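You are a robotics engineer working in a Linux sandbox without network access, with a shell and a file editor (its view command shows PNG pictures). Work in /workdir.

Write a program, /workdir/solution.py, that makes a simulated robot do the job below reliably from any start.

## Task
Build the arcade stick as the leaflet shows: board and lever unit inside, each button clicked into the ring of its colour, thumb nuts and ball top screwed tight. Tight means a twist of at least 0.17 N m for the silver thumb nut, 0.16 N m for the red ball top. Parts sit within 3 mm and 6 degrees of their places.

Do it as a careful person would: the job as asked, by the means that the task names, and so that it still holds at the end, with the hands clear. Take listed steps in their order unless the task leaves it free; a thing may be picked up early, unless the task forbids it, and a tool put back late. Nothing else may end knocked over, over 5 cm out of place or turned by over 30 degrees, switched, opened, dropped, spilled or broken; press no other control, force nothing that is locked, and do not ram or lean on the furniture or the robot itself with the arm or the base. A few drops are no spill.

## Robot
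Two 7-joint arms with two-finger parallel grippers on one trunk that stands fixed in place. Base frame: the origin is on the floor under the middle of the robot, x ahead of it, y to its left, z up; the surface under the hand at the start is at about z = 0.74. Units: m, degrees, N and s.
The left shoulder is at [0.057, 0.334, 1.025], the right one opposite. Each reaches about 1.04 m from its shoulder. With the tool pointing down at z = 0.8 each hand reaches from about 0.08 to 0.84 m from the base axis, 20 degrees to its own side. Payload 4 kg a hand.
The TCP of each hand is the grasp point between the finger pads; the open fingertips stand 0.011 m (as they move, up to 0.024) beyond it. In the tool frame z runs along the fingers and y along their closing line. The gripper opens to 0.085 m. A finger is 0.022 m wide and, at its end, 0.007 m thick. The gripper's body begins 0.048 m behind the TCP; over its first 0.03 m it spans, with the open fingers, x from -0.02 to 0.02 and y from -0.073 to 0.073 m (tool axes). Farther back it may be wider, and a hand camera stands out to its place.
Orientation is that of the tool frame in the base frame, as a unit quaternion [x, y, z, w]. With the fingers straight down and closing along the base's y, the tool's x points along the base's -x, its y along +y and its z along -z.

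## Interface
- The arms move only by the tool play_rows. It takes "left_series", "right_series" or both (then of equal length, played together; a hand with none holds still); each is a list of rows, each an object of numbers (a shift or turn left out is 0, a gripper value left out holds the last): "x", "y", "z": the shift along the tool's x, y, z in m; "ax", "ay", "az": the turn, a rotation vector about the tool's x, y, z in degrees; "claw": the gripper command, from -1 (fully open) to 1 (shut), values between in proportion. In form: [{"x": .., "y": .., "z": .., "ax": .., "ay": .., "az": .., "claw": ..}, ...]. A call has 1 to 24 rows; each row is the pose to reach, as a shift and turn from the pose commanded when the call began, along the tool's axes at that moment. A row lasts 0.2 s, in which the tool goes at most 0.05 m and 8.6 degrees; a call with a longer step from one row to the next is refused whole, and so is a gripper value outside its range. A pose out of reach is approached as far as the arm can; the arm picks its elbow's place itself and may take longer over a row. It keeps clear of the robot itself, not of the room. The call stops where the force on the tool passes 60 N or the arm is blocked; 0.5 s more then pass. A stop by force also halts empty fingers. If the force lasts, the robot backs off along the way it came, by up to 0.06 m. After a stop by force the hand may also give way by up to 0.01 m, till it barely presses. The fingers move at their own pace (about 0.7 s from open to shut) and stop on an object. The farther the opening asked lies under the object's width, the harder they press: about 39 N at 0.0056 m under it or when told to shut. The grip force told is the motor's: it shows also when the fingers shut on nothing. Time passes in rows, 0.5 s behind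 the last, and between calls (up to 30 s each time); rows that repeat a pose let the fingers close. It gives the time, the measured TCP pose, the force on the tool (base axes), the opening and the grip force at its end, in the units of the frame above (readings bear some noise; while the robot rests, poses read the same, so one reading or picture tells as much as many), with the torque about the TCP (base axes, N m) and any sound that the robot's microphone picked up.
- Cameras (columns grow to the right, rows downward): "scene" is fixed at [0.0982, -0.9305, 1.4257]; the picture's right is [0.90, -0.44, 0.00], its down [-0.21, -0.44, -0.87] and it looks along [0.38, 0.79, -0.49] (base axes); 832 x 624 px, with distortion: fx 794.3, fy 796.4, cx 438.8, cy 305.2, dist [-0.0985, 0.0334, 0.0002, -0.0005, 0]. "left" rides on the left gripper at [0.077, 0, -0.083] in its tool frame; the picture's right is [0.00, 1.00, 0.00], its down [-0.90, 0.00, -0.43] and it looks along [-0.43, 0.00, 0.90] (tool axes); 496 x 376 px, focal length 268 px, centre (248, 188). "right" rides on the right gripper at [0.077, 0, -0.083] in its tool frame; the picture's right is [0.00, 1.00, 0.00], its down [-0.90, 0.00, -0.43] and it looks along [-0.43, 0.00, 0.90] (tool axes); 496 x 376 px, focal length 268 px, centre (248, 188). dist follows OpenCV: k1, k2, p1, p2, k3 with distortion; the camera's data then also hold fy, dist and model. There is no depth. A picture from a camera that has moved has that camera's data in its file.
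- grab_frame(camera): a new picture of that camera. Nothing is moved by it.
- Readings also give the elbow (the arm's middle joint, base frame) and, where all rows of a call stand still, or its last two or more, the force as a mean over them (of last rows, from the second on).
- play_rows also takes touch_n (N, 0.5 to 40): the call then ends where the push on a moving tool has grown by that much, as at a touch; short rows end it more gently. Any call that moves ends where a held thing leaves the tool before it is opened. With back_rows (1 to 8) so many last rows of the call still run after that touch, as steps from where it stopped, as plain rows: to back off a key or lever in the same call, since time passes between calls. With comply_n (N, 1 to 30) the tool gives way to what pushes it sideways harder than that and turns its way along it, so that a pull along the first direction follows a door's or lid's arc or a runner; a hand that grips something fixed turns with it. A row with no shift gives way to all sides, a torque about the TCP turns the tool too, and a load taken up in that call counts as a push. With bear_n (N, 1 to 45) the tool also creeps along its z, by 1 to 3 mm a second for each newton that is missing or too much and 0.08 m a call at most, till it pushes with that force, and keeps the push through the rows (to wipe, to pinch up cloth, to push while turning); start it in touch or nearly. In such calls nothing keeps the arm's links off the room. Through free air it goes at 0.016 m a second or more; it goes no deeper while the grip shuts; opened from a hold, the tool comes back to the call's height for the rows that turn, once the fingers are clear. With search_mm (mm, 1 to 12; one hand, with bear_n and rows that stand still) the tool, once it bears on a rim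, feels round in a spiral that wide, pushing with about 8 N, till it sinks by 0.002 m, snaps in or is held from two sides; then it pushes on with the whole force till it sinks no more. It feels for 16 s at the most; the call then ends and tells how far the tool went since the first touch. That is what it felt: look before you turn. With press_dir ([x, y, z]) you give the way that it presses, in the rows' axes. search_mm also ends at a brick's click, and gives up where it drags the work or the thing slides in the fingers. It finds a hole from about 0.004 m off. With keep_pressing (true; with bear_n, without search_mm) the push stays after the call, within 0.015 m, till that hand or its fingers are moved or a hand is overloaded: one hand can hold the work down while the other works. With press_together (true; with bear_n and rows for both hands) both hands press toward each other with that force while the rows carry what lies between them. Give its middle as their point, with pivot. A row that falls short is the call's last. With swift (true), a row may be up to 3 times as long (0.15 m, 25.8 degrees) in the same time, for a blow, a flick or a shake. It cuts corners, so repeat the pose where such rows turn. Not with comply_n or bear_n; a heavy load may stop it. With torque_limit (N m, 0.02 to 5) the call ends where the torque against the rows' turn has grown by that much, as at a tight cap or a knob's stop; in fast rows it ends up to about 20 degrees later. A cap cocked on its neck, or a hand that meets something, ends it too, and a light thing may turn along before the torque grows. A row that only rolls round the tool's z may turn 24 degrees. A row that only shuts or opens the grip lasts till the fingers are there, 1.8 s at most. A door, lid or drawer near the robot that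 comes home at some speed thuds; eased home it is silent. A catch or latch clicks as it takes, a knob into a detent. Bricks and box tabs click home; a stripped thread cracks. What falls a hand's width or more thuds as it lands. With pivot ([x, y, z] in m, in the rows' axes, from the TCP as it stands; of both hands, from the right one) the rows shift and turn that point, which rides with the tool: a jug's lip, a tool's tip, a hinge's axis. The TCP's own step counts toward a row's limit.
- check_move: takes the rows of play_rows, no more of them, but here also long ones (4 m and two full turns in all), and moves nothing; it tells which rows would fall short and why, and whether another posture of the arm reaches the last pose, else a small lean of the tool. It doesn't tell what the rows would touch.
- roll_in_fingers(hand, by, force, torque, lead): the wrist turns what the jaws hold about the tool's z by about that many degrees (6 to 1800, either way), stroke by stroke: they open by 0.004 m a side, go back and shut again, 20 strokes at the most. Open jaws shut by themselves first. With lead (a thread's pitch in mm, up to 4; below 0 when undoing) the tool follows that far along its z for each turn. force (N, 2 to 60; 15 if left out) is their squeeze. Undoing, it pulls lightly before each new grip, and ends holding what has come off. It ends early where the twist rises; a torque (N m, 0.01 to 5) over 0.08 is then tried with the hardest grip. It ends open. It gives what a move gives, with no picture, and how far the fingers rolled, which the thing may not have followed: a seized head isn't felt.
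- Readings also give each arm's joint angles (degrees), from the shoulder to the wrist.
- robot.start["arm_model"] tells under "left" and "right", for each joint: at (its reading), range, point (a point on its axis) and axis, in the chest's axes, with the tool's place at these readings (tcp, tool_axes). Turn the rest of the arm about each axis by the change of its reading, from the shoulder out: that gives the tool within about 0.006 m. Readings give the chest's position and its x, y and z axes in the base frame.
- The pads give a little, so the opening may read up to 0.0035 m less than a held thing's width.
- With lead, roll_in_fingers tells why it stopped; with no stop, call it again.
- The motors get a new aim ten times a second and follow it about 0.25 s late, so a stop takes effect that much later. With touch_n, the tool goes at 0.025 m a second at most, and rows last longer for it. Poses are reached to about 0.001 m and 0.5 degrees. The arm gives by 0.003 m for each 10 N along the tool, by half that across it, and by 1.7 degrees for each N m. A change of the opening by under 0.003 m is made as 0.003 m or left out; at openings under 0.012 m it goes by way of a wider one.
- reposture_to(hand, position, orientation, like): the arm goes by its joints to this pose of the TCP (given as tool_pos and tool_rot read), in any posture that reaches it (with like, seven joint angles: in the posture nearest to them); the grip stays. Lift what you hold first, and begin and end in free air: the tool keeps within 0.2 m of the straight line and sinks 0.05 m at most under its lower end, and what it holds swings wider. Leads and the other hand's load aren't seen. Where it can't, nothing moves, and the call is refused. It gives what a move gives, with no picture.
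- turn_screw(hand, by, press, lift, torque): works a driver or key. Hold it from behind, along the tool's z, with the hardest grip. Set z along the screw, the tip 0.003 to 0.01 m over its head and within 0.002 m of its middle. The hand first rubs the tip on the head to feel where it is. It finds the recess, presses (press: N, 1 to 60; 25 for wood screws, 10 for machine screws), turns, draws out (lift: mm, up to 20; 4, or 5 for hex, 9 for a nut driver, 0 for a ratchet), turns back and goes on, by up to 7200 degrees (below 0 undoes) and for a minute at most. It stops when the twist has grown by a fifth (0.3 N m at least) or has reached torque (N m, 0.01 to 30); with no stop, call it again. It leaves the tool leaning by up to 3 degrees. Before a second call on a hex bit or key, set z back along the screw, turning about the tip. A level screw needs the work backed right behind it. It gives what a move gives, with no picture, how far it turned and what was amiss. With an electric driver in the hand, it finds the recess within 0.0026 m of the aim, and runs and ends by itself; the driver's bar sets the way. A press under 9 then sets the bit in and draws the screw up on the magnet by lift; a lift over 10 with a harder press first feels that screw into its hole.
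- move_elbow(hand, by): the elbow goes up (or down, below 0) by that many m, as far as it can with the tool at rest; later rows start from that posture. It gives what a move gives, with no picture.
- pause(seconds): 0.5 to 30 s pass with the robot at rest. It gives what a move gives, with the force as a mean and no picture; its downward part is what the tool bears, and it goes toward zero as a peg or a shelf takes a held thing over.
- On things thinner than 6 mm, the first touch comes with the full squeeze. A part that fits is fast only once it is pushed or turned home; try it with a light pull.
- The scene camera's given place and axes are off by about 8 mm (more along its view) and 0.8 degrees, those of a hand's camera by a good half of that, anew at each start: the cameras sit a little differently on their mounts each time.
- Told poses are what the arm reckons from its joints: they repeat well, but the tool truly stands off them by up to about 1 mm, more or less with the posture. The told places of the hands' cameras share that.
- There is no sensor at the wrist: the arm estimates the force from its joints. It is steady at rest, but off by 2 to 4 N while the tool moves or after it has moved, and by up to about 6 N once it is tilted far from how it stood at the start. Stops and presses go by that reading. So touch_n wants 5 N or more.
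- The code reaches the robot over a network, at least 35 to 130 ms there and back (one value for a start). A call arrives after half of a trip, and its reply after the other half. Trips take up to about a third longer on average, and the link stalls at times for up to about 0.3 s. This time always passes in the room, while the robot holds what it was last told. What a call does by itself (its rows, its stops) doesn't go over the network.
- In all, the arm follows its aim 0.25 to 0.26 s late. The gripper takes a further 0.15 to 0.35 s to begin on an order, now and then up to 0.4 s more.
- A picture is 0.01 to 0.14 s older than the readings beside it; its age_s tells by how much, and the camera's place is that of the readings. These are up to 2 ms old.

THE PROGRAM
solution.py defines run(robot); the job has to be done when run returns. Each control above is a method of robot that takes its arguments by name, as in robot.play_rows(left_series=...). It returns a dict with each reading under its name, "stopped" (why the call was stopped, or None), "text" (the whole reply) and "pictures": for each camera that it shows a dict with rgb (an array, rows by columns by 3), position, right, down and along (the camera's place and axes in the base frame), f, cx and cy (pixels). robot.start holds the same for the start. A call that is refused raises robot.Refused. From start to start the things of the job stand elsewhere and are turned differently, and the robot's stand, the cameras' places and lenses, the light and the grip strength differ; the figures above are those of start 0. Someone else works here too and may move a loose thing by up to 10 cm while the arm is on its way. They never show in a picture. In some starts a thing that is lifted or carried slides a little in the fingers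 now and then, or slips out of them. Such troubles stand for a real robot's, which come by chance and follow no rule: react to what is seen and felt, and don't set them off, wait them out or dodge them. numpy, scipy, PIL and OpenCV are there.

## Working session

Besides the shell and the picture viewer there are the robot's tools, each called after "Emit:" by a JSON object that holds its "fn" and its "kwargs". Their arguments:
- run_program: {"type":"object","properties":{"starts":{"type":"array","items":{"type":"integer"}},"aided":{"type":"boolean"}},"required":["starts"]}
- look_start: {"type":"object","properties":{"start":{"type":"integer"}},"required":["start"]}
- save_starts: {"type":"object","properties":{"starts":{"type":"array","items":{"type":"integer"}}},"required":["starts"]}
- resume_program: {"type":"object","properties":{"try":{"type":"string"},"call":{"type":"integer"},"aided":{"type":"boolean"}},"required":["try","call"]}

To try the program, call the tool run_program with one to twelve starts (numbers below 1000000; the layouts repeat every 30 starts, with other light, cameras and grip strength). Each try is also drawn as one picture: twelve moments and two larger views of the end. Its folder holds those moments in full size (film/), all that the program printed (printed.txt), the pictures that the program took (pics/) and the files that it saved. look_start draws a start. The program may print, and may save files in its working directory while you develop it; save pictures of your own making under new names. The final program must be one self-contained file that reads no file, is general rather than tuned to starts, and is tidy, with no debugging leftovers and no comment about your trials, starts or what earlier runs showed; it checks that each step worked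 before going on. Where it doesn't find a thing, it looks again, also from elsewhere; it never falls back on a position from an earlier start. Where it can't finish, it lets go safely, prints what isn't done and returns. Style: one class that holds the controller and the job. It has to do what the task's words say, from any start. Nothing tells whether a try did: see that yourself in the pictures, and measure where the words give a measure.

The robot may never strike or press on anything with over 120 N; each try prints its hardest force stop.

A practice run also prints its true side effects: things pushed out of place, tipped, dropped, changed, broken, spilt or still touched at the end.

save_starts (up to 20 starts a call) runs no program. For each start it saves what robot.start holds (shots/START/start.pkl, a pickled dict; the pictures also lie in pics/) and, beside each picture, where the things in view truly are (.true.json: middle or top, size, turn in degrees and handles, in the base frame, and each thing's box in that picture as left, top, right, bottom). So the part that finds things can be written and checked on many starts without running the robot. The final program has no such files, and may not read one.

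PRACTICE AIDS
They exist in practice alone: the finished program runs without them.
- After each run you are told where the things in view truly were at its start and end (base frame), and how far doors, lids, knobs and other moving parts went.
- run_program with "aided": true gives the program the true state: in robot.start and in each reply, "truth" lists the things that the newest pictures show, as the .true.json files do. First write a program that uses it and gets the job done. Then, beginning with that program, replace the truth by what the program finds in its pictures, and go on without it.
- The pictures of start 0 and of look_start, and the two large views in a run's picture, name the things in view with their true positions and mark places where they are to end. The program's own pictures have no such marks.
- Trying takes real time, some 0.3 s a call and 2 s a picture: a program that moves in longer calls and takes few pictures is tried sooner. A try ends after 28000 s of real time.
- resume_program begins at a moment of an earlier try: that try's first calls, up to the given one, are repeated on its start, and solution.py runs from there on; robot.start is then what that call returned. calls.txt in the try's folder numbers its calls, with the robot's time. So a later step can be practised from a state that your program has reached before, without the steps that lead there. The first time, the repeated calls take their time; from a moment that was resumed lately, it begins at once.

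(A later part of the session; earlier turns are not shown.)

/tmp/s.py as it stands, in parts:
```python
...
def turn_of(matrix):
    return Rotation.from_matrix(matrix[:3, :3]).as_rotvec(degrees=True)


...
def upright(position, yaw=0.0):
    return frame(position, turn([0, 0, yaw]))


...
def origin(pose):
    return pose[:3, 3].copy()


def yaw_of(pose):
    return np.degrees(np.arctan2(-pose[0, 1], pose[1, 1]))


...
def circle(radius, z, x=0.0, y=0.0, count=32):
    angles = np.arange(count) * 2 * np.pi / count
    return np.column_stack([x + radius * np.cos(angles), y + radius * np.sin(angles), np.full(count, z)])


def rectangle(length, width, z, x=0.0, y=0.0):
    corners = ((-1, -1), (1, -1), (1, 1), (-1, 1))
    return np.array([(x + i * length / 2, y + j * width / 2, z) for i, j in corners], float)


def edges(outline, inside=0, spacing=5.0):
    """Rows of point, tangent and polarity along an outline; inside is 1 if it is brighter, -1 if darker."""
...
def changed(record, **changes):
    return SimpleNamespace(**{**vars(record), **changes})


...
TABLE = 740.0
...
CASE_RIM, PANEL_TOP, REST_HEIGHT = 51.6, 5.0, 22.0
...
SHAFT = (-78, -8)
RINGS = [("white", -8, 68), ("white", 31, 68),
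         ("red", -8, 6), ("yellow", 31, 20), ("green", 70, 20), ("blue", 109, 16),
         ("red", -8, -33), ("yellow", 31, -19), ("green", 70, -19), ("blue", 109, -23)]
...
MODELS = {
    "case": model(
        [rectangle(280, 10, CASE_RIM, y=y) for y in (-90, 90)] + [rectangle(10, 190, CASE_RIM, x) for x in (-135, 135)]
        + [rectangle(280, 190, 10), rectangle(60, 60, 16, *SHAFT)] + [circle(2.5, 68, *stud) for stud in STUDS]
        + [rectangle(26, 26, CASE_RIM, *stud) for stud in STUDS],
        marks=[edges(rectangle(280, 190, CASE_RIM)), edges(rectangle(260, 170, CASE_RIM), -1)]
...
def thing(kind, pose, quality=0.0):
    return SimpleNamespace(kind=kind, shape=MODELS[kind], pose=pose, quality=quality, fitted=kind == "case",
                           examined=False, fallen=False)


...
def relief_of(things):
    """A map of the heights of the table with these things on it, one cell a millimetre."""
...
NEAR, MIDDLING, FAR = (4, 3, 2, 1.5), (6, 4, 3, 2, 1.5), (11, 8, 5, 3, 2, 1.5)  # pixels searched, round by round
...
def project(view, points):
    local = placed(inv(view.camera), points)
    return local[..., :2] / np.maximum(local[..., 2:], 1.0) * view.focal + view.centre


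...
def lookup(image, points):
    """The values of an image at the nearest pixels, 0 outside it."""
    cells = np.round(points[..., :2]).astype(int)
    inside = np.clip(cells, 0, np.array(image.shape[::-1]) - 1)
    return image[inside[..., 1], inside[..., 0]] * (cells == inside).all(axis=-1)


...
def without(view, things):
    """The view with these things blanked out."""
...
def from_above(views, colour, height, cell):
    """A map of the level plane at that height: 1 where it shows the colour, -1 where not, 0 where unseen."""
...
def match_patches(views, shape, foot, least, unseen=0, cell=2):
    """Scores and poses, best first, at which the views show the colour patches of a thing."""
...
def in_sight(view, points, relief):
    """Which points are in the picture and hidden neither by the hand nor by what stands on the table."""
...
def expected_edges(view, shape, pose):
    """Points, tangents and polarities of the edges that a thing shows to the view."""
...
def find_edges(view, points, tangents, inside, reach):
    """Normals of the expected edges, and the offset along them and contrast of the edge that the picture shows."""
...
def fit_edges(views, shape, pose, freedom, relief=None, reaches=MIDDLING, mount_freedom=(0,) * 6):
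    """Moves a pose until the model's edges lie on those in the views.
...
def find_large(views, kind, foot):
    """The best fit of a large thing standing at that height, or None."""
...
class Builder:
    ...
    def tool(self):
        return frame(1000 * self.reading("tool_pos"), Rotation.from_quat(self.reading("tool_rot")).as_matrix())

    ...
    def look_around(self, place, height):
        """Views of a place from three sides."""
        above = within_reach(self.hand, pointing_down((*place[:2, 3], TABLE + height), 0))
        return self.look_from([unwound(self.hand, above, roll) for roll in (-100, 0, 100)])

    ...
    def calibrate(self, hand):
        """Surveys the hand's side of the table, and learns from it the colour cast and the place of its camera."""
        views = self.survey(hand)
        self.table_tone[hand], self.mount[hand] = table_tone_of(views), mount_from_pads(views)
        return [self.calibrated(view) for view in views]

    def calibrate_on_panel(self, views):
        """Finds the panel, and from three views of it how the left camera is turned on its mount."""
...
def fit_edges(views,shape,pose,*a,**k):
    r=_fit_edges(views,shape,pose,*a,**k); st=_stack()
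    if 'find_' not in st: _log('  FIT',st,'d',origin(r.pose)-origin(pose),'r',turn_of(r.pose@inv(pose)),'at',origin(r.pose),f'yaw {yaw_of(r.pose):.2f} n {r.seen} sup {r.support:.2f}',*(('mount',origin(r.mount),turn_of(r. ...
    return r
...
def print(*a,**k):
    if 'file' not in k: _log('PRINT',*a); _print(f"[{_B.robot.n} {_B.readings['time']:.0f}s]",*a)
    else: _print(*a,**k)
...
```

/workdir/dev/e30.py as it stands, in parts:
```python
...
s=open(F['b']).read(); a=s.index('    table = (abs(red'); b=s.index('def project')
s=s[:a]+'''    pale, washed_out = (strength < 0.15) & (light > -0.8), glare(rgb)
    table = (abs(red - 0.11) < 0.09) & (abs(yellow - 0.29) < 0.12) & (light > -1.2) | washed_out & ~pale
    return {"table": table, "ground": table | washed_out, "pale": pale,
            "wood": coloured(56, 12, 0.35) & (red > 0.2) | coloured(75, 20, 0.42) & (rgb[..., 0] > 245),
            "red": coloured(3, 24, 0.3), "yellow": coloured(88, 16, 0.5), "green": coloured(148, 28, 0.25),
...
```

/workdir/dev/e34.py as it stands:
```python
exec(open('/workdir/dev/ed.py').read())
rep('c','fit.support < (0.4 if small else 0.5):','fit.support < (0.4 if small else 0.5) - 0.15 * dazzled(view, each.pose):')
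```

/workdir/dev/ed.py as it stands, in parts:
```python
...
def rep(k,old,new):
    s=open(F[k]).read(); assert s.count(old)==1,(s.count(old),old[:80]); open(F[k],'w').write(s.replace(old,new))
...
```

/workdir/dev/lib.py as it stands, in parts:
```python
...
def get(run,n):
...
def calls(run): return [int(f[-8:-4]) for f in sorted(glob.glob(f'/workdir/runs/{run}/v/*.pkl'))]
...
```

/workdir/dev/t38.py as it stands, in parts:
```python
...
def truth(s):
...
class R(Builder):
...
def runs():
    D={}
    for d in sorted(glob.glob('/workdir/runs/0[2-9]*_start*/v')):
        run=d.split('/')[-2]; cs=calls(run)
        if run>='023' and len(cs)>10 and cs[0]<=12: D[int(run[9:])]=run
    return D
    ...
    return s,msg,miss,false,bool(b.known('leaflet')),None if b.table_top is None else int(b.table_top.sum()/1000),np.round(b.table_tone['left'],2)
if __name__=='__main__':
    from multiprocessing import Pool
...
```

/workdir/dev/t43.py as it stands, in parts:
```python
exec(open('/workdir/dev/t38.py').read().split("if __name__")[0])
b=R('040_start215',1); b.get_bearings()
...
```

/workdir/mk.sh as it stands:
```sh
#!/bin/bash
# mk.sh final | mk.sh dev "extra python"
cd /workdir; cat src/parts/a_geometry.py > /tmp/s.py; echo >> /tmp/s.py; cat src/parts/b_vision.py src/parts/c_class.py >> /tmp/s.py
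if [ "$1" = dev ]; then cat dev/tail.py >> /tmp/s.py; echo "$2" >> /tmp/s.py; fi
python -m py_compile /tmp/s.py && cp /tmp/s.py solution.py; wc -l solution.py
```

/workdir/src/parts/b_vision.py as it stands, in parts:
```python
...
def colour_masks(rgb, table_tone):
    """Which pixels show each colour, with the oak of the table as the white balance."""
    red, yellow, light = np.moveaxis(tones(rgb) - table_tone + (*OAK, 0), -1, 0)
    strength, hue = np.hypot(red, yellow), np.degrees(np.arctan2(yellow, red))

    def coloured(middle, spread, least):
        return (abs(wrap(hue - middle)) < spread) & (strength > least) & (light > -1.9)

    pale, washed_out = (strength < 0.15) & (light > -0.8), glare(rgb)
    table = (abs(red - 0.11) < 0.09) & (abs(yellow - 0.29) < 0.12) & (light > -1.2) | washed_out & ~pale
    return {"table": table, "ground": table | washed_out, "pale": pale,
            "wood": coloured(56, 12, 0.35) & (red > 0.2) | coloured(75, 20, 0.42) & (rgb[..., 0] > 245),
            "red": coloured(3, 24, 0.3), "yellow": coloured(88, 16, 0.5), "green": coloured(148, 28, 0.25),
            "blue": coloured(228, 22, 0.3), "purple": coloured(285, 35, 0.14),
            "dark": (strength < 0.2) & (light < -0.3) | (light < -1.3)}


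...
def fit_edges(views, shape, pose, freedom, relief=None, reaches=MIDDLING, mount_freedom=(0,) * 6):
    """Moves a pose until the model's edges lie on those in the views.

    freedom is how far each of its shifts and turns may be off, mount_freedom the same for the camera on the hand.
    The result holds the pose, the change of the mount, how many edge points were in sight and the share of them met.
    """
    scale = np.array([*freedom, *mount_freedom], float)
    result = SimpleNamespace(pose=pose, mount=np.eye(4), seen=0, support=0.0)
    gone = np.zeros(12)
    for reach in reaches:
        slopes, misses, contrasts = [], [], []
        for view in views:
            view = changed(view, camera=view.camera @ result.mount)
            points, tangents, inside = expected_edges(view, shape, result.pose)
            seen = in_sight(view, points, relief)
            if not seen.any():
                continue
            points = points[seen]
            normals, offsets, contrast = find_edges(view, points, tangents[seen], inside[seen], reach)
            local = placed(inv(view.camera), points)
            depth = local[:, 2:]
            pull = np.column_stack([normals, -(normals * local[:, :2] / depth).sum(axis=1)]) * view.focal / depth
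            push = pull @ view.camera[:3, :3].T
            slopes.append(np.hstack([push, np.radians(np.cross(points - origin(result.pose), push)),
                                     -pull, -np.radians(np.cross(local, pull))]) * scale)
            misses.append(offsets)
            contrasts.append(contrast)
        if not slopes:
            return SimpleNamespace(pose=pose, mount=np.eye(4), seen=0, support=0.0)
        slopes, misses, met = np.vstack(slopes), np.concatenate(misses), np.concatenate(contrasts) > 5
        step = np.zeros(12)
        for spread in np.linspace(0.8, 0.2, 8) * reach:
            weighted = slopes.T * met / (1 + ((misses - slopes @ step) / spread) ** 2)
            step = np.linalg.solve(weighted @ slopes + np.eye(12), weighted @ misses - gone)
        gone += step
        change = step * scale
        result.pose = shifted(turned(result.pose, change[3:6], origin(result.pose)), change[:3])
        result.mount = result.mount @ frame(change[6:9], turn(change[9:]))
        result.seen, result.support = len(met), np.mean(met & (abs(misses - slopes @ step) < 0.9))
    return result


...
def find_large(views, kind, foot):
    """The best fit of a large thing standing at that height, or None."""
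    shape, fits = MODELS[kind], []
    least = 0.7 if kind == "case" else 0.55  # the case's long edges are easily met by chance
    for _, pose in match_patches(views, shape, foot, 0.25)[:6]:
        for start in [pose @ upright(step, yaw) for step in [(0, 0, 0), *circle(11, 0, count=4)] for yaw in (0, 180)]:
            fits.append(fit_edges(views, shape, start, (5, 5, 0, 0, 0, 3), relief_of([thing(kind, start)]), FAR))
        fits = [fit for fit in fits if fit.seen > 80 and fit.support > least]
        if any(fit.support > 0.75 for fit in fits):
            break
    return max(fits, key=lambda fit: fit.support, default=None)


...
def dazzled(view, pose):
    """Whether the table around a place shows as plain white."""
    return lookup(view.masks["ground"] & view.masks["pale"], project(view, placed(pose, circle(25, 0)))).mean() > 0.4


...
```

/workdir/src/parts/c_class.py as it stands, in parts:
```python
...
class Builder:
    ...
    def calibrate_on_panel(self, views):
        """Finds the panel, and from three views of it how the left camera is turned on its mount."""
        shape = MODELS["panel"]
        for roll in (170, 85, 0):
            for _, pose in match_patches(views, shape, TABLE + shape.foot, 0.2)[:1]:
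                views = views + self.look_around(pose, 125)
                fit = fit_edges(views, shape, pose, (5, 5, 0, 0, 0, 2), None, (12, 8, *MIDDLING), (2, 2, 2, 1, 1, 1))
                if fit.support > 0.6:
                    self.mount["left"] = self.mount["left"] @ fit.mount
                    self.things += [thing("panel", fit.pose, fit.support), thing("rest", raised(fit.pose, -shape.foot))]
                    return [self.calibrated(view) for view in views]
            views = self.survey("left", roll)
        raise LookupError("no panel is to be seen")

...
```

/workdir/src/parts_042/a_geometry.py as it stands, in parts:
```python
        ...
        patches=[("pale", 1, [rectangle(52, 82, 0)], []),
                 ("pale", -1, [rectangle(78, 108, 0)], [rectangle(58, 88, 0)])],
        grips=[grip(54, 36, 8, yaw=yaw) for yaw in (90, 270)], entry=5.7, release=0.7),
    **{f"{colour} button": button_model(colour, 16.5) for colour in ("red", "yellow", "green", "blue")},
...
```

View /workdir/v/a.png

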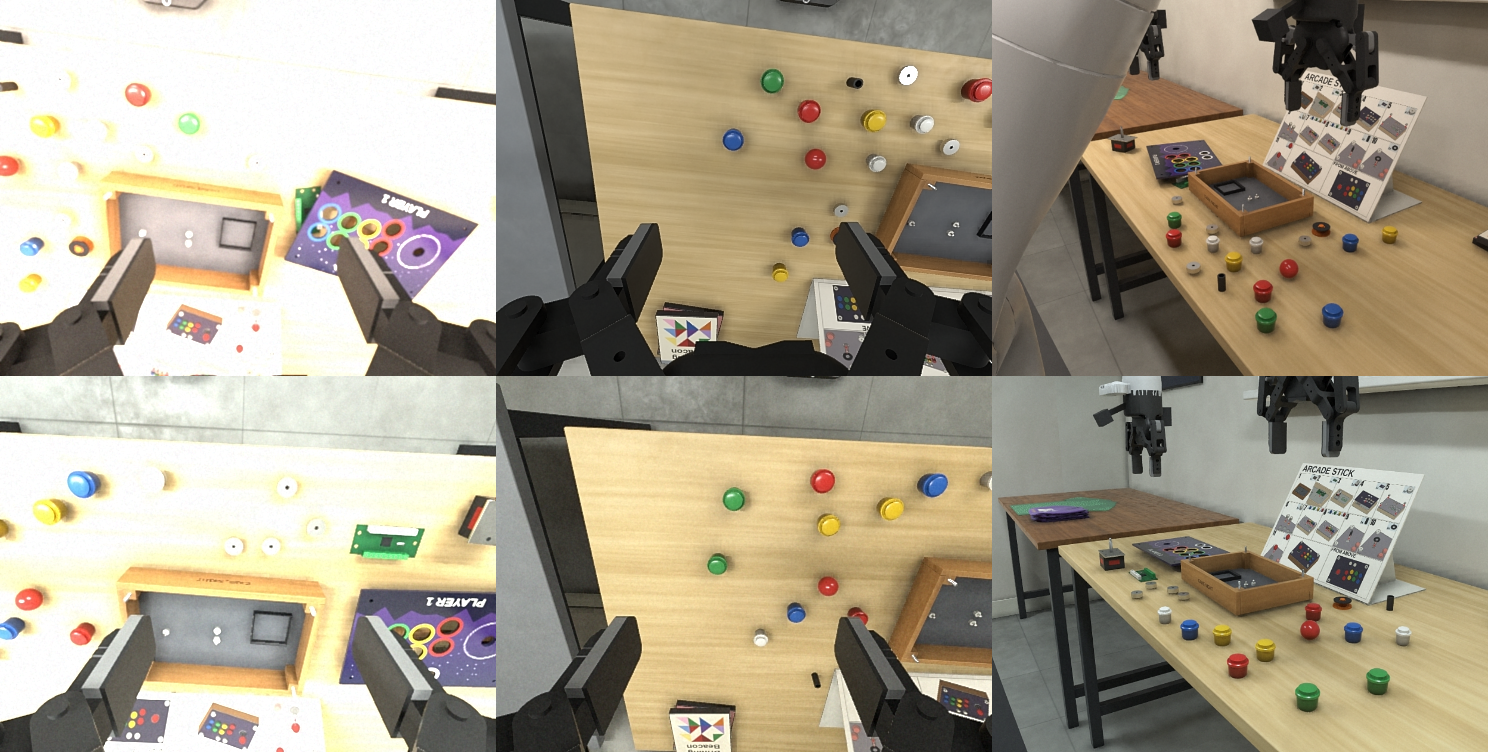

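```bash
cd /workdir && cat dev/ed.py && cp -r src/parts src/parts_045 && cat > dev/e35.py <<'E'
exec(open('/workdir/dev/ed.py').read())
rep('b','''        slopes, misses, contrasts = [], [], []
''','''        slopes, misses, contrasts, blank = [], [], [], 0
''')
rep('b','''            contrasts.append(contrast)
''','''            contrasts.append(contrast)
            blank += np.sum((contrast <= 5) & lookup(view.masks["glare"], project(view, points)))
''')
rep('b','''        result.seen, result.support = len(met), np.mean(met & (abs(misses - slopes @ step) < 0.9))
''','''        result.seen = len(met) - blank
        result.support = np.sum(met & (abs(misses - slopes @ step) < 0.9)) / max(result.seen, 1)
''')
rep('b','''"ground": table | washed_out, "pale": pale,''','''"ground": table | washed_out, "pale": pale, "glare": washed_out & pale,''')
rep('b','''view.masks["ground"] & view.masks["pale"]''','''view.masks["glare"]''')
E
python dev/e35.py && OMP_NUM_THREADS=1 python dev/t38.py 0 273 215 && cat > dev/t46.py <<'E'
exec(open('/workdir/dev/t38.py').read().split("if __name__")[0])
run='045_start273'; T=truth(273); p=[p for k,p in T if k=='lever'][0]; print(T)
out=[]
for n in calls(run):
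    v=get(run,n); u=project(v,np.array([[*p,781.]]))[0].astype(int)
    if 0<u[0]<496 and 0<u[1]<330:
        im=cv2.copyMakeBorder(v.rgb[...,::-1],70,70,70,70,0)[u[1]:u[1]+140,u[0]:u[0]+140]; im=cv2.resize(im,None,fx=2,fy=2,interpolation=cv2.INTER_CUBIC); cv2.putText(im,str(n),(3,12),0,.5,(255,0,255)); out.append(im)
while len(out)%5: out.append(out[0]*0)
cv2.imwrite('/workdir/v/a.png',np.vstack([np.hstack(out[i:i+5]) for i in range(0,len(out),5)]))
E
python dev/t46.py | cut -c1-600
```

```text
F={k:f'/workdir/src/parts/{n}.py' for k,n in dict(a='a_geometry',b='b_vision',c='c_class').items()}
def rep(k,old,new):
    s=open(F[k]).read(); assert s.count(old)==1,(s.count(old),old[:80]); open(F[k],'w').write(s.replace(old,new))
def fn(k,name,new):
    "replace a whole def by name"
    import re
    s=open(F[k]).read(); m=re.search(rf'^( *)def {name}\(',s,re.M); ind=m.group(1)
    e=re.compile(rf'\n\n+(?= {{0,{len(ind)}}}\S)').search(s,m.end()); end=e.start() if e else len(s.rstrip())
    open(F[k],'w').write(s[:m.start()]+new.strip('\n')+s[end:] if new.strip() else s[:m.start()]+s[e.end():])
273 no panel is to be seen <21> [] False None [0.13 0.29 5.8 ]
215  ['nut', 'nut'] [] True 561 [0.13 0.29 5.8 ]
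2 miss 23 false 0 noleaflet 1
[('case', array([680., 147.])), ('board', array([645., 350.])), ('lever', array([615., 727.])), ('panel', array([694., 474.])), ('cover', array([435., -91.])), ('washer', array([714., -65.])), ('nut', array([653., -77.])), ('nut', array([549., 259.])), ('nut', array([426., -14.])), ('nut', array([535.,  84.])), ('red button', array([ 475., -155.])), ('yellow button', array([ 795., -182.])), ('green button', array([486., 160.])), ('blue button', array([ 518., -270.])), ('red button', array([446.,  92.])), ('yellow button', array([490., -54.])), ('blue button', array([ 707.73, -149.27])), ('whit
```

View /workdir/v/a.png

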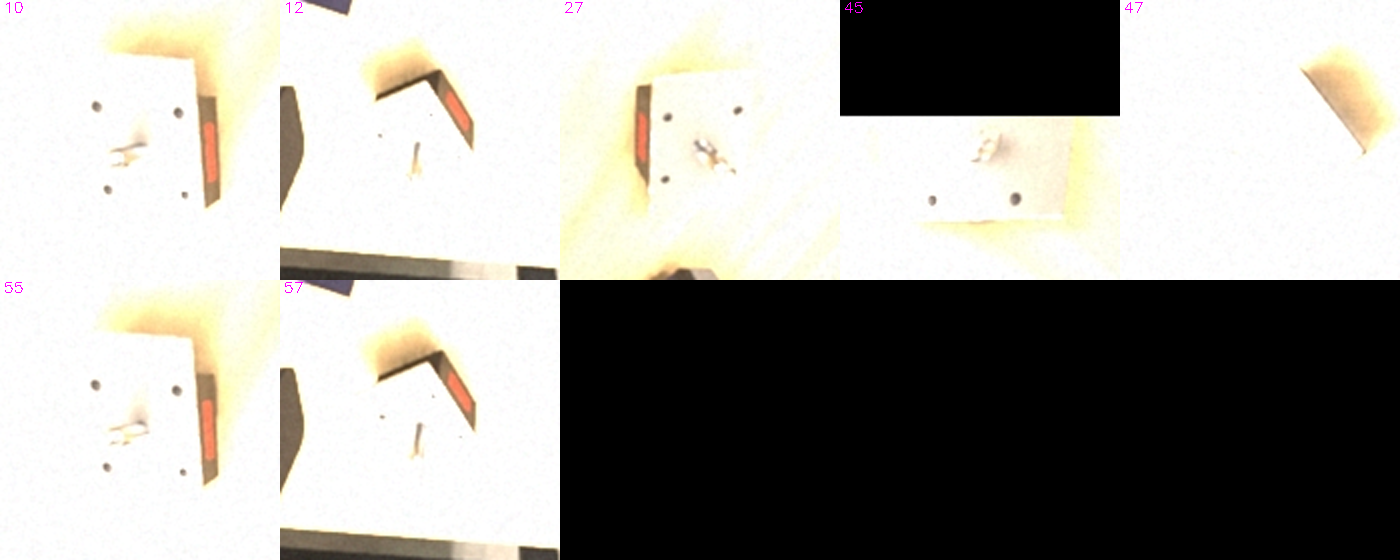

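```bash
cd /workdir && cat > dev/t47.py <<'E'
exec(open('/workdir/dev/t38.py').read().split("if __name__")[0])
run=sys.argv[1]; b=R(run,1)
right=b.calibrate('right'); left=b.calibrate('left'); shape=MODELS['panel']
m=match_patches(left,shape,TABLE+22,.2); print([(s,origin(p),yaw_of(p)) for s,p in m]); pose=m[0][1]
views=left+b.look_around(pose,125)
fit=fit_edges(views, shape, pose, (5, 5, 0, 0, 0, 2), None, (12, 8, *MIDDLING), (2, 2, 2, 1, 1, 1)); print(fit.seen,fit.support,origin(b.mount['left']),origin(fit.mount),turn_of(fit.mount))
out=[]
for v in views:
    v=changed(v,camera=v.camera@fit.mount); P,Tn,I=expected_edges(v,shape,fit.pose); s=in_sight(v,P,None)
    if not s.any(): continue
    n,o,c=find_edges(v,P[s],Tn[s],I[s],1.5); U=project(v,P[s]); g=lookup(v.masks['glare'],U)
    n3,o3,c3=find_edges(v,P[s],Tn[s],I[s],3)
    print(s.sum(),'met',(c>5).mean(),'ok',((c>5)&(abs(o)<.9)).mean(),'blank',((c<=5)&g).mean(),'bias',np.median((o3*I[s])[c3>5]))
    im=cv2.resize(v.rgb[...,::-1],None,fx=1.6,fy=1.6,interpolation=cv2.INTER_CUBIC)
    for u,oo,cc,gg in zip(U,o,c,g): cv2.circle(im,tuple(int(x) for x in np.round((u+.5)*1.6-.5)),1,(0,160,0) if cc>5 and abs(oo)<.9 else (255,255,0) if cc<=5 and gg else (0,0,0) if cc<=5 else (0,0,255),-1)
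    out.append(im[:500])
cv2.imwrite('/workdir/v/a.png',np.hstack(out[-3:-1]))
E
python dev/t47.py 045_start259 2>&1 | tail -8; python dev/t47.py 044_start215 | tail -8; python dev/t47.py 045_start273
```

```text
11 met 1.0 ok 1.0 blank 0.0 bias 0.6330834776163101
575 met 1.0 ok 0.9826086956521739 blank 0.0 bias 0.4292140081524849
1015 met 0.9990147783251232 ok 0.9881773399014778 blank 0.0 bias 0.4448396284133196
860 met 0.9953488372093023 ok 0.977906976744186 blank 0.0 bias 0.42134273052215576
277 met 0.9855595667870036 ok 0.9819494584837545 blank 0.0 bias 0.3521450161933899
833 met 1.0 ok 0.9387755102040817 blank 0.0 bias 0.4309983402490616
938 met 0.9594882729211087 ok 0.8688699360341151 blank 0.014925373134328358 bias 0.33955947309732437
919 met 0.9673558215451578 ok 0.9488574537540805 blank 0.002176278563656148 bias 0.3862239569425583
14 met 1.0 ok 0.9285714285714286 blank 0.0 bias 0.3157949000597
798 met 0.9899749373433584 ok 0.7042606516290727 blank 0.0 bias 0.69245645403862
873 met 0.9942726231386025 ok 0.7308132875143184 blank 0.0 bias 0.6545039266347885
368 met 0.9864130434782609 ok 0.7092391304347826 blank 0.0 bias 0.6483163237571716
43 met 0.7209302325581395 ok 0.6511627906976745 blank 0.0 bias 0.6818397641181946
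850 met 0.9858823529411764 ok 0.6305882352941177 blank 0.0 bias 0.6875928714871407
936 met 0.8258547008547008 ok 0.5363247863247863 blank 0.16025641025641027 bias 0.5189322754740715
912 met 0.9122807017543859 ok 0.5921052631578947 blank 0.05592105263157895 bias 0.560924869030714
[(np.float32(0.44913092), array([694., 478., 762.]), np.float64(-111.00000000000004))]
4471 0.5665399239543726 [ 1.52  0.56 -3.99] [-0.17  0.98 -3.48] [0.57 0.12 0.12]
602 met 0.7275747508305648 ok 0.46677740863787376 blank 0.1212624584717608 bias 0.9081194698810577
963 met 0.7829698857736241 ok 0.5358255451713395 blank 0.06542056074766354 bias 0.7371254563331604
618 met 0.8171521035598706 ok 0.5663430420711975 blank 0.022653721682847898 bias 0.6596804410219193
184 met 0.875 ok 0.6086956521739131 blank 0.0 bias 0.37551065906882286
910 met 0.7032967032967034 ok 0.5186813186813187 blank 0.2032967032967033 bias 0.6676366552710533
915 met 0.5595628415300546 ok 0.3617486338797814 blank 0.3005464480874317 bias 0.9210344925522804
904 met 0.7654867256637168 ok 0.5309734513274337 blank 0.08185840707964602 bias 0.4636277034878731
```

View /workdir/v/a.png

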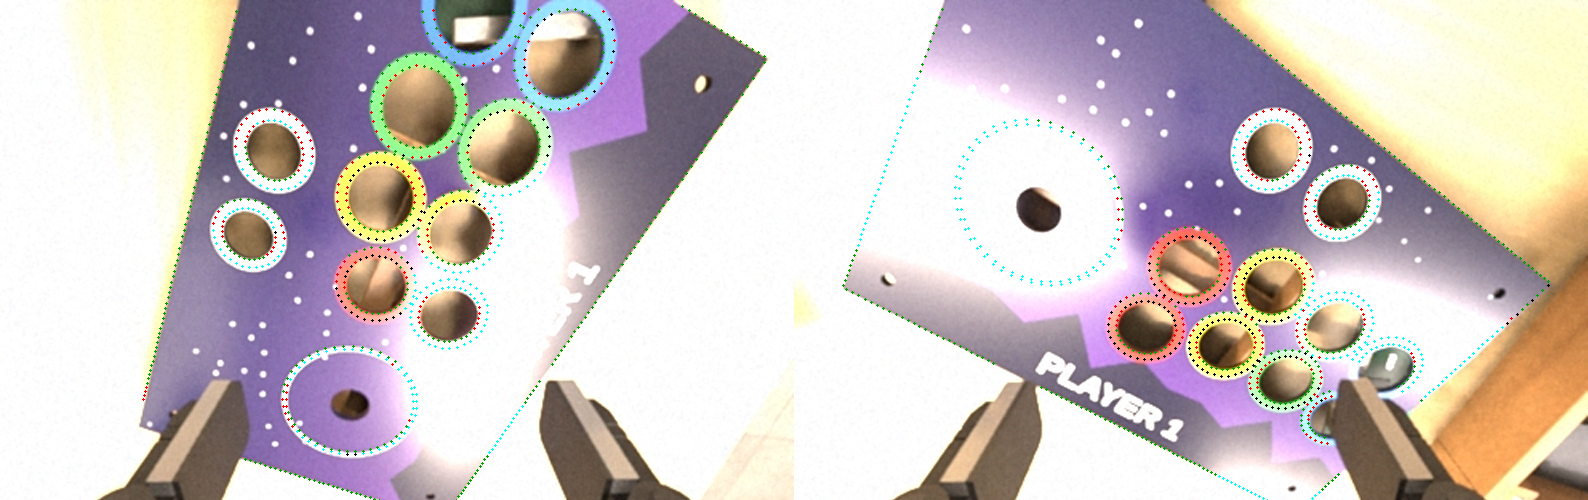

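```bash
cd /workdir && cat > dev/t48.py <<'E'
exec(open('/workdir/dev/t38.py').read().split("if __name__")[0])
full=MODELS['panel']
outer=changed(full,marks=np.vstack([edges(circle(16 if c=='white' else 19,PANEL_TOP,x,y),1) for c,x,y in RINGS]+[edges(circle(35.6 + 0.9 * i, PANEL_TOP, *SHAFT, 48), i) for i in (1, -1)]))
def one(run):
    out=[run[-3:]]
    for shape in (full,outer):
        b=R(run,1)
        try:
            right=b.calibrate('right'); left=b.calibrate('left'); pose=match_patches(left,shape,TABLE+22,.2)[0][1]; views=left+b.look_around(pose,125)
        except Out: return None
        fit=fit_edges(views, shape, pose, (5, 5, 0, 0, 0, 2), None, (12, 8, *MIDDLING), (2, 2, 2, 1, 1, 1)); mount=b.mount['left']@fit.mount
        P=[];S=[];H=[]
        for n in calls(run)[11:]:
            v=get(run,n); v.camera=v.told@mount; p=[t for t in v.things if t.kind=='panel']
            if not p: continue
            p=p[0]
            if v.held and v.held.part is p:
                f=fit_edges([changed(v,camera=inv(v.tool)@v.camera)],shape,v.held.pose,(2,1,1,1,3,1)); H.append([*origin(f.pose),*turn_of(inv(v.held.pose)@f.pose),f.support])
            elif p.fitted and v.held and 'insert' in v.stack:
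                v=without(v,[changed(v.held.part,pose=v.tool@v.held.pose)])
                f=fit_edges([v],shape,p.pose,(2,2,.3,0,0,.5),relief_of([t for t in v.things if t is not v.held.part]),FAR); P.append([*origin(f.pose),yaw_of(f.pose)]); S.append(f.support)
        out.append((fit.support,np.r_[origin(mount),turn_of(mount)],np.std(P[4:],0) if len(P)>6 else np.zeros(4),min(S,default=0),np.array(H[1] if len(H)>1 else np.zeros(7))))
    return out
from multiprocessing import Pool
res=[r for r in Pool(2).map(one,[d.split('/')[-1] for d in sorted(glob.glob('/workdir/runs/04[45]_start*'))][::2]+['044_start215','045_start273'],1) if r]
for r in res: print(r[0],f'sup {r[1][0]:.2f} {r[2][0]:.2f} min {r[1][3]:.2f} {r[2][3]:.2f} dmount',r[2][1]-r[1][1],'dheld',r[2][4]-r[1][4])
print(np.mean([r[1][2] for r in res],0)*10,np.mean([r[2][2] for r in res],0)*10)
E
OMP_NUM_THREADS=1 python dev/t48.py
```

```text
215 sup 0.67 0.72 min 0.57 0.54 dmount [-0.02 -0.2   0.01 -0.04  0.   -0.01] dheld [-0.08  0.71 -0.32  0.75 -0.74  0.35  0.03]
241 sup 0.98 0.97 min 0.94 0.93 dmount [ 0.01  0.01  0.04  0.   -0.   -0.  ] dheld [ 0.2   0.15 -0.08  0.18 -0.25  0.06 -0.09]
243 sup 0.96 0.94 min 0.88 0.81 dmount [ 0.07 -0.02  0.02 -0.   -0.01 -0.  ] dheld [ 0.28  0.22 -0.1   0.23 -0.16  0.1  -0.09]
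245 sup 0.95 0.93 min 0.87 0.81 dmount [-0.   -0.12  0.05 -0.02  0.01 -0.  ] dheld [ 0.21  0.29 -0.08  0.27 -0.24  0.12 -0.12]
247 sup 0.95 0.94 min 0.82 0.84 dmount [ 0.03 -0.07  0.03 -0.02 -0.01 -0.01] dheld [ 0.25  0.25 -0.19  0.26 -0.53  0.05 -0.1 ]
249 sup 0.96 0.94 min 0.91 0.90 dmount [-0.04  0.06  0.06  0.01  0.01  0.01] dheld [ 0.06  0.18 -0.1   0.19 -0.27  0.08 -0.1 ]
251 sup 0.91 0.91 min 0.74 0.74 dmount [-0.07  0.12  0.02  0.03  0.02 -0.  ] dheld [ 0.19  0.26 -0.27  0.35 -0.44  0.13 -0.06]
253 sup 0.92 0.90 min 0.79 0.75 dmount [ 0.04  0.02  0.06  0.   -0.01 -0.01] dheld [-0.23  0.25 -0.16  0.29 -0.52  0.05 -0.06]
255 sup 0.93 0.91 min 0.81 0.79 dmount [-0.02  0.01  0.04  0.    0.    0.01] dheld [ 0.11  0.21 -0.36  0.31 -0.43  0.04 -0.07]
257 sup 0.92 0.88 min 0.91 0.90 dmount [ 0.03 -0.06  0.04 -0.01 -0.01 -0.  ] dheld [ 0.33  0.19 -0.1   0.19 -0.31  0.04 -0.08]
259 sup 0.95 0.95 min 0.80 0.77 dmount [ 0.07  0.01  0.05  0.   -0.01 -0.01] dheld [ 0.28  0.27 -0.13  0.3  -0.29  0.15 -0.12]
273 sup 0.57 0.60 min 0.00 0.00 dmount [ 0.13 -0.29 -0.06 -0.06 -0.03  0.03] dheld [0. 0. 0. 0. 0. 0. 0.]
215 sup 0.67 0.72 min 0.57 0.54 dmount [-0.02 -0.2   0.01 -0.04  0.   -0.01] dheld [-0.08  0.71 -0.32  0.75 -0.74  0.35  0.03]
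273 sup 0.57 0.60 min 0.00 0.00 dmount [ 0.13 -0.29 -0.06 -0.06 -0.03  0.03] dheld [0. 0. 0. 0. 0. 0. 0.]
[1.65 1.74 1.44 0.37] [1.65 1.81 1.54 0.44]
```

```bash
cd /workdir && cat > dev/e36.py <<'E'
exec(open('/workdir/dev/ed.py').read())
rep('c','''                if fit.support > 0.6:''','''                if fit.support > 0.5:''')
E
python dev/e36.py; OMP_NUM_THREADS=1 python dev/t38.py 0 273 215; cat > dev/t49.py <<'E'
exec(open('/workdir/dev/t38.py').read().split("if __name__")[0])
run=sys.argv[1]; b=R(run,1); T=dict(truth(int(run[9:])))
right=b.calibrate('right'); left=b.calibrate_on_panel(b.calibrate('left'))
for kind in ('case','board','lever'):
    shape=MODELS[kind]; views=[without(v,b.things) for v in left]; print(kind,T[kind])
    for s,pose in match_patches(views,shape,TABLE,.1):
        fits=[fit_edges(views, shape, start, (5, 5, 0, 0, 0, 3), relief_of([thing(kind, start)]), FAR) for start in [pose @ upright(step, yaw) for step in [(0, 0, 0), *circle(11, 0, count=4)] for yaw in (0, 180)]]
        f=max(fits,key=evidence); print(f'  {s:.2f}',origin(pose)[:2],round(yaw_of(pose)),'->',origin(f.pose)[:2],round(yaw_of(f.pose)),f.seen,round(f.support,2))
    f=find_large(views,kind,TABLE)
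    if f: b.things.append(thing(kind,f.pose,1))
m=from_above(views,'pale',TABLE+41.2,2); cv2.imwrite('/workdir/v/a.png',np.uint8(127+127*m).T)
E
python dev/t49.py 045_start273
```

```text
273  ['board', 'lever', 'nut'] [] True 559 [0.13 0.29 5.8 ]
215  ['nut', 'nut'] [] True 561 [0.13 0.29 5.8 ]
2 miss 5 false 0 noleaflet 0
case [680. 147.]
  0.57 [668. 140.] 81 -> [680.34 147.72] -99 703 0.65
  0.35 [462. 776.] 48 -> [469.82 767.41] 49 67 0.48
  0.34 [494. 588.] 63 -> [493.52 595.94] 63 136 0.55
  0.34 [452. 402.] 114 -> [444.14 397.29] -66 99 0.54
  0.33 [468. 212.] 168 -> [461.57 203.87] 171 262 0.4
  0.32 [320. 654.] 138 -> [328.11 648.58] -43 88 0.49
  0.27 [664. 712.] 132 -> [656.78 718.79] -49 98 0.42
  0.24 [752. 306.] 60 -> [739.22 319.05] 65 277 0.21
  0.22 [402.  38.] 102 -> [406.97  44.73] -78 93 0.4
  0.22 [320. 898.] 138 -> [314.19 890.62] 142 41 0.8
  0.21 [300. 292.] 72 -> [291.56 290.1 ] 72 40 0.62
  0.18 [804. 588.] 114 -> [780.05 586.78] 116 38 0.32
board [645. 350.]
  0.40 [284. 804.] -57 -> [268.79 801.79] 122 10 0.7
  0.39 [906. 338.] 69 -> [905.49 333.86] 69 24 0.71
  0.39 [904. 650.] 69 -> [904. 650.] 69 0 0.0
  0.39 [230. 490.] -69 -> [237.75 490.33] -72 28 0.61
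  0.38 [698. 622.] -18 -> [687.54 625.4 ] -18 0 0.0
  0.38 [228. 336.] -72 -> [237.02 341.56] -68 40 0.57
  0.38 [818. 538.] -111 -> [808.53 534.24] 70 37 0.86
  0.37 [766. 764.] 99 -> [766. 764.] 99 0 0.0
  0.37 [584. 432.] 69 -> [595.7  414.54] 79 94 0.55
  0.34 [234. 856.] -39 -> [241.7  858.01] -40 14 0.64
  0.34 [202. 564.] -69 -> [214.31 557.85] -68 27 0.63
  0.34 [754. 832.] 99 -> [754.71 830.14] 99 13 0.85
lever [615. 727.]
  0.58 [730. 200.] 171 -> [730.49 215.75] 171 185 0.38
  0.52 [634.  56.] 81 -> [631.19  52.43] 81 138 0.34
  0.48 [706.  64.] 174 -> [707.24  55.78] 171 134 0.39
  0.47 [544.   0.] 150 -> [533.05  -8.04] 151 59 0.47
  0.46 [652. 212.] 90 -> [649.37 222.27] 81 253 0.35
  0.44 [460.  20.] 117 -> [461.94  18.35] 117 64 0.5
  0.43 [810. 132.] 165 -> [810.86 142.76] 170 66 0.59
  0.42 [544. 112.] 0 -> [531.06 107.12] -4 74 0.46
  0.40 [446. 988.] 177 -> [449.11 988.53] 176 53 0.68
  0.40 [772.  -2.] 3 -> [778.02   3.62] -8 59 0.58
  0.39 [386.  74.] 174 -> [373.91  71.18] 172 77 0.55
  0.38 [626. -44.] 69 -> [621.86 -50.56] 70 23 0.52
```

View /workdir/v/a.png

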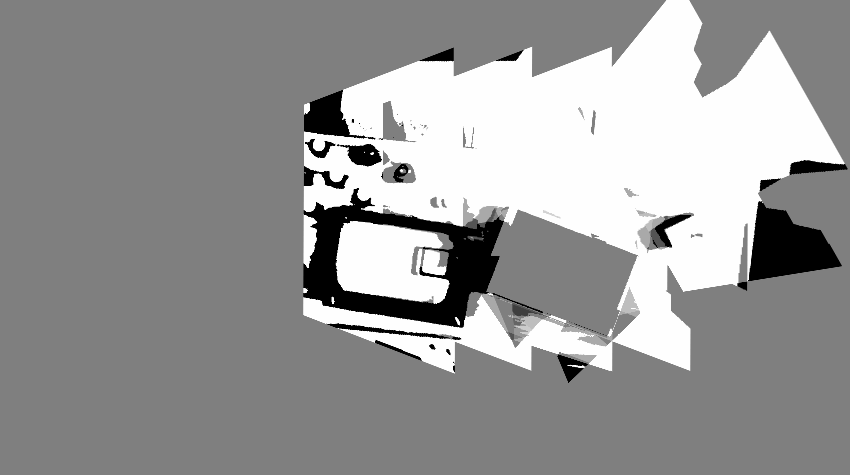

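```bash
cd /workdir && cat > dev/e37.py <<'E'
exec(open('/workdir/dev/ed.py').read())
rep('b','''    return {"table": table, "ground": table | washed_out, "pale": pale, "glare": washed_out & pale,
''','''    hole = cv2.dilate(cv2.medianBlur(rgb, 13)[..., 2] / (rgb[..., 2] + 10.0), np.ones((4, 4))) > 1.3
    return {"table": table, "ground": table | washed_out, "pale": pale, "glare": washed_out & pale, "hole": hole,
''')
rep('a','''                 ("pale", -1, [rectangle(78, 108, 0)], [rectangle(58, 88, 0)])],
''','''                 ("pale", -1, [rectangle(78, 108, 0)], [rectangle(58, 88, 0)]),
                 ("hole", 1, [circle(2, 0, x, y) for x in (-19, 19) for y in (-19, 19)], []),
                 ("hole", -1, [rectangle(52, 82, 0)], [])],
''')
E
python dev/e37.py; sed -i "s/m=from_above(views,'pale'/m=from_above(views,'hole'/; s/for kind in ('case','board','lever')/for kind in ('case','lever')/; s/TABLE,.1):/TABLE,.1)[:4]:/" dev/t49.py; python dev/t49.py 045_start259; python dev/t49.py 044_start215;  python dev/t49.py 045_start273
```

```text
case [590. 113.]
  0.86 [590. 114.] 93 -> [588.85 112.17] -88 610 0.88
  0.40 [490. 960.] 0 -> [496.83 957.7 ] -1 209 0.33
  0.28 [330. 862.] 21 -> [323.99 876.57] 15 263 0.17
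  0.28 [310. 616.] 90 -> [299.54 636.32] 89 485 0.17
lever [439. 451.]
  0.90 [438. 450.] 117 -> [438.01 449.89] 117 403 0.84
  0.42 [772. 240.] 9 -> [770.84 258.53] 6 160 0.4
  0.36 [822. 292.] 6 -> [826.39 294.56] 4 98 0.29
  0.35 [786.  54.] 120 -> [784.75  54.98] 122 74 0.46
case [696. 186.]
  0.50 [686. 182.] 81 -> [696.51 186.72] -95 706 0.74
  0.36 [448. 794.] 90 -> [448.5  800.44] 88 48 0.67
  0.35 [634. 802.] 108 -> [657.35 790.82] -73 78 0.37
  0.34 [386. 494.] 114 -> [381.82 506.43] -64 60 0.45
lever [515. 548.]
  0.61 [512. 548.] 174 -> [514.24 548.14] 174 249 0.82
  0.31 [420.  68.] 150 -> [423.34  62.92] 155 64 0.42
  0.29 [462. -16.] 48 -> [464.52  -5.92] 49 64 0.52
  0.28 [734. -18.] 150 -> [732.34 -16.81] 148 52 0.52
case [680. 147.]
  0.57 [668. 140.] 81 -> [680.34 147.72] -99 703 0.65
  0.35 [462. 776.] 48 -> [469.82 767.41] 49 67 0.48
  0.34 [494. 588.] 63 -> [493.52 595.94] 63 136 0.55
  0.34 [452. 402.] 114 -> [444.14 397.29] -66 99 0.54
lever [615. 727.]
  0.42 [614. 728.] 27 -> [614.43 727.28] 26 133 0.83
  0.41 [718. 210.] 84 -> [739.5  209.78] 81 189 0.37
  0.34 [626. 204.] 171 -> [618.48 205.17] 171 280 0.34
  0.32 [442.  14.] 126 -> [455.74  24.03] 125 68 0.41
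```

```bash
cd /workdir && cat > dev/t50.py <<'E'
exec(open('/workdir/dev/t38.py').read().split("if __name__")[0])
def one(a):
    s,run=a; b=R(run,1); T=dict(truth(s))
    try: right=b.calibrate('right'); left=b.calibrate_on_panel(b.calibrate('left'))
    except Out: return
    kind='case'; shape=MODELS[kind]; views=[without(v,b.things) for v in left]
    fits=[fit_edges(views, shape, start, (5, 5, 0, 0, 0, 3), relief_of([thing(kind, start)]), FAR) for _,pose in match_patches(views,shape,TABLE,.25)[:1] for start in [pose @ upright(step, yaw) for step in [(0, 0, 0), *circle(11, 0, count=4)] for yaw in (0, 180)]]
    ok=[norm(f.pose[:2,3]-T[kind])<3.5 for f in fits]
    return s,max([f.support for f,o in zip(fits,ok) if o and yaw_of(f.pose)<0],default=0),max([f.support for f,o in zip(fits,ok) if o and yaw_of(f.pose)>0],default=0),max([f.support for f,o in zip(fits,ok) if not o],default=0),sum(ok)
from multiprocessing import Pool
res=np.array([r for r in Pool(2).map(one,list(runs().items()),1) if r])
print(res[np.argsort(res[:,1])[:8]]); print(res[np.argsort(-res[:,3])[:6]]); print(res[np.argsort(res[:,1]-res[:,2])[:6]])
E
time OMP_NUM_THREADS=1 python dev/t50.py
```

```text
[[273.     0.65   0.58   0.49   6.  ]
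 [135.     0.71   0.89   0.56   2.  ]
 [233.     0.71   0.95   0.53   7.  ]
 [113.     0.72   0.95   0.55   6.  ]
 [215.     0.74   0.61   0.26   5.  ]
 [105.     0.74   0.93   0.6    7.  ]
 [255.     0.75   0.92   0.64   6.  ]
 [ 94.     0.76   0.92   0.59   7.  ]]
[[ 244.      0.76    0.92    0.71    5.  ]
 [1009.      0.94    0.73    0.69    3.  ]
 [ 184.      0.77    0.93    0.67    5.  ]
 [  38.      0.94    0.68    0.65    6.  ]
 [ 114.      0.94    0.72    0.65    6.  ]
 [ 234.      0.95    0.71    0.65    6.  ]]
[[233.     0.71   0.95   0.53   7.  ]
 [113.     0.72   0.95   0.55   6.  ]
 [105.     0.74   0.93   0.6    7.  ]
 [135.     0.71   0.89   0.56   2.  ]
 [255.     0.75   0.92   0.64   6.  ]
 [ 94.     0.76   0.92   0.59   7.  ]]
real	6m58.439s
user	13m37.138s
sys	0m2.243s
```

```bash
cd /workdir && cat > dev/e38.py <<'E'
exec(open('/workdir/dev/ed.py').read())
rep('b','''    least = 0.7 if kind == "case" else 0.55  # the case's long edges are easily met by chance
''','')
rep('b','fit.support > least]','fit.support > 0.6]')
rep('b','''    The result holds the pose, the change of the mount, how many edge points were in sight and the share of them met.
''','''    The result holds the pose, the change of the mount, how many edge points were in sight and not lost in glare, and
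    the share of them met.
''')
E
python dev/e38.py; ./mk.sh dev ""; OMP_NUM_THREADS=1 python dev/t38.py 0 273 215
```

```text
1471 solution.py
273  ['board', 'nut'] [] True 561 [0.13 0.29 5.8 ]
215  ['nut', 'nut'] [] True 561 [0.13 0.29 5.8 ]
2 miss 4 false 0 noleaflet 0
```

Emit:
{"fn": "run_program", "kwargs": {"starts": [273,215], "aided": true}}

```text
start 273: the program ran to its end; ended at 680 s after 431 calls; force stops 0; side effects: none; picture: runs/047_start273/film.png
truly, at the start (base frame, m): arcade stick case middle [0.68, 0.147, 0.774], turned -99.0 degrees; encoder board middle [0.645, 0.35, 0.745], turned 5.0 degrees; lever unit middle [0.615, 0.727, 0.78], turned 26.0 degrees; top panel middle [0.694, 0.474, 0.764], turned -111.0 degrees; shaft cover middle [0.435, -0.091, 0.754], turned 98.0 degrees; dust washer middle [0.714, -0.065, 0.754], turned -106.0 degrees; silver thumb nut middle [0.653, -0.077, 0.746], turned -34.0 degrees; silver thumb nut middle [0.549, 0.259, 0.746], turned -17.0 degrees; silver thumb nut middle [0.426, -0.014, 0.746], turned -105.0 degrees; silver thumb nut middle [0.535, 0.084, 0.746], turned -113.0 degrees; red arcade button middle [0.475, -0.155, 0.755], turned -81.0 degrees; yellow arcade button middle [0.795, -0.182, 0.755], turned -117.0 degrees; green arcade button middle [0.486, 0.16, 0.755], turned -168.0 degrees; blue arcade button middle [0.518, -0.27, 0.755], turned -76.0 degrees; red arcade button middle [0.446, 0.092, 0.755], turned 155.0 degrees; yellow arcade button middle [0.49, -0.054, 0.755], turned 49.0 degrees
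truly, at the end (base frame, m): arcade stick case middle [0.68, 0.147, 0.774], turned -99.0 degrees; encoder board middle [0.685, 0.097, 0.76], turned -99.0 degrees; lever unit middle [0.684, 0.226, 0.79], turned -99.0 degrees; top panel middle [0.714, 0.526, 0.764], turned -111.0 degrees; shaft cover middle [0.435, -0.091, 0.754], turned 98.0 degrees; dust washer middle [0.714, -0.065, 0.754], turned -106.0 degrees; silver thumb nut middle [0.653, -0.077, 0.746], turned -34.0 degrees; silver thumb nut middle [0.549, 0.259, 0.746], turned -17.0 degrees; silver thumb nut middle [0.426, -0.014, 0.746], turned -105.0 degrees; silver thumb nut middle [0.535, 0.084, 0.746], turned -113.0 degrees; red arcade button middle [0.475, -0.155, 0.755], turned -81.0 degrees; yellow arcade button middle [0.795, -0.182, 0.755], turned -117.0 degrees; green arcade button middle [0.486, 0.16, 0.755], turned -168.0 degrees; blue arcade button middle [0.518, -0.27, 0.755], turned -76.0 degrees; red arcade button middle [0.446, 0.092, 0.755], turned 155.0 degrees; yellow arcade button middle [0.49, -0.054, 0.755], turned 49.0 degrees
[164 302s] Trying again: the lever is not down in its seat.
[193 344s] Trying again: the lever is not down in its seat.
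[223 387s] Trying again: the lever is not down in its seat.
[252 427s] Trying again: the lever is not down in its seat.
[281 467s] Trying again: the lever is not down in its seat.
[311 512s] Trying again: the lever is not down in its seat.
[340 552s] Trying again: the lever is not down in its seat.
[369 591s] Trying again: the lever is not down in its seat.
[399 635s] Trying again: the lever is not down in its seat.
[428 674s] Trying again: the lever is not down in its seat.
[428 674s] Stopped: the trouble does not pass. Not done: lever, panel, nut, nut, nut, nut, white button, white button, red button, yellow button, green button, blue button, red button, yellow button, green button, blue button, cover, washer, ball.

start 215: the program ran to its end; ended at 1461 s after 835 calls; force stops 0; side effects: none; picture: runs/047_start215/film.png
truly, at the start (base frame, m): arcade stick case middle [0.696, 0.186, 0.774], turned -95.0 degrees; encoder board middle [0.55, 0.423, 0.745], turned 86.0 degrees; lever unit middle [0.514, 0.548, 0.78], turned 174.0 degrees; top panel middle [0.713, 0.529, 0.764], turned -91.0 degrees; shaft cover middle [0.87, -0.095, 0.754], turned -147.0 degrees; dust washer middle [0.804, -0.024, 0.754], turned -117.0 degrees; silver thumb nut middle [0.554, 0.208, 0.746], turned 20.0 degrees; silver thumb nut middle [0.554, 0.259, 0.746], turned -83.0 degrees; silver thumb nut middle [0.527, 0.319, 0.746], turned -113.0 degrees; silver thumb nut middle [0.475, 0.276, 0.746], turned -148.0 degrees; red arcade button middle [0.466, -0.136, 0.755], turned -94.0 degrees; yellow arcade button middle [0.505, -0.029, 0.755], turned -93.0 degrees; green arcade button middle [0.492, -0.262, 0.755], turned 57.0 degrees; blue arcade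 button middle [0.697, -0.153, 0.755], turned 2.0 degrees; red arcade button middle [0.707, -0.039, 0.755], turned -162.0 degrees; yellow arcade button middle [0.531, -0.118, 0.755], turned 151.0 degrees
truly, at the end (base frame, m): arcade stick case middle [0.656, 0.2, 0.774], turned -94.0 degrees; top panel middle [0.655, 0.201, 0.794], turned -94.0 degrees; shaft cover middle [0.654, 0.279, 0.806], turned -70.0 degrees; dust washer middle [0.654, 0.279, 0.798], turned -84.0 degrees; silver thumb nut middle [0.569, 0.083, 0.803], turned 133.0 degrees; silver thumb nut middle [0.588, 0.329, 0.803], turned 96.0 degrees; silver thumb nut middle [0.724, 0.072, 0.803], turned 39.0 degrees; silver thumb nut middle [0.743, 0.317, 0.803], turned -174.0 degrees; red arcade button middle [0.662, 0.209, 0.792], turned -57.0 degrees; yellow arcade button middle [0.673, 0.169, 0.792], turned -19.0 degrees; green arcade button middle [0.67, 0.13, 0.792], turned 165.0 degrees; blue arcade button middle [0.624, 0.094, 0.792], turned 37.0 degrees; red arcade button middle [0.623, 0.212, 0.792], turned -144.0 degrees; yellow arcade button middle [0.634, 0.172, 0.792], turned 144.0 degrees; green arcade button middle [0.631, 0.133, 0.792], turned -22.0 degrees; blue arcade button middle [0.663, 0.091, 0.792], turned 110.0 degrees
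[200 356s] Trying again: the nut slid in the fingers.
[262 458s] Trying again: the panel does not take the nut.
[285 500s] Trying again: the nut sits askew in the fingers.
[831 1453s] The arcade stick is built.
```

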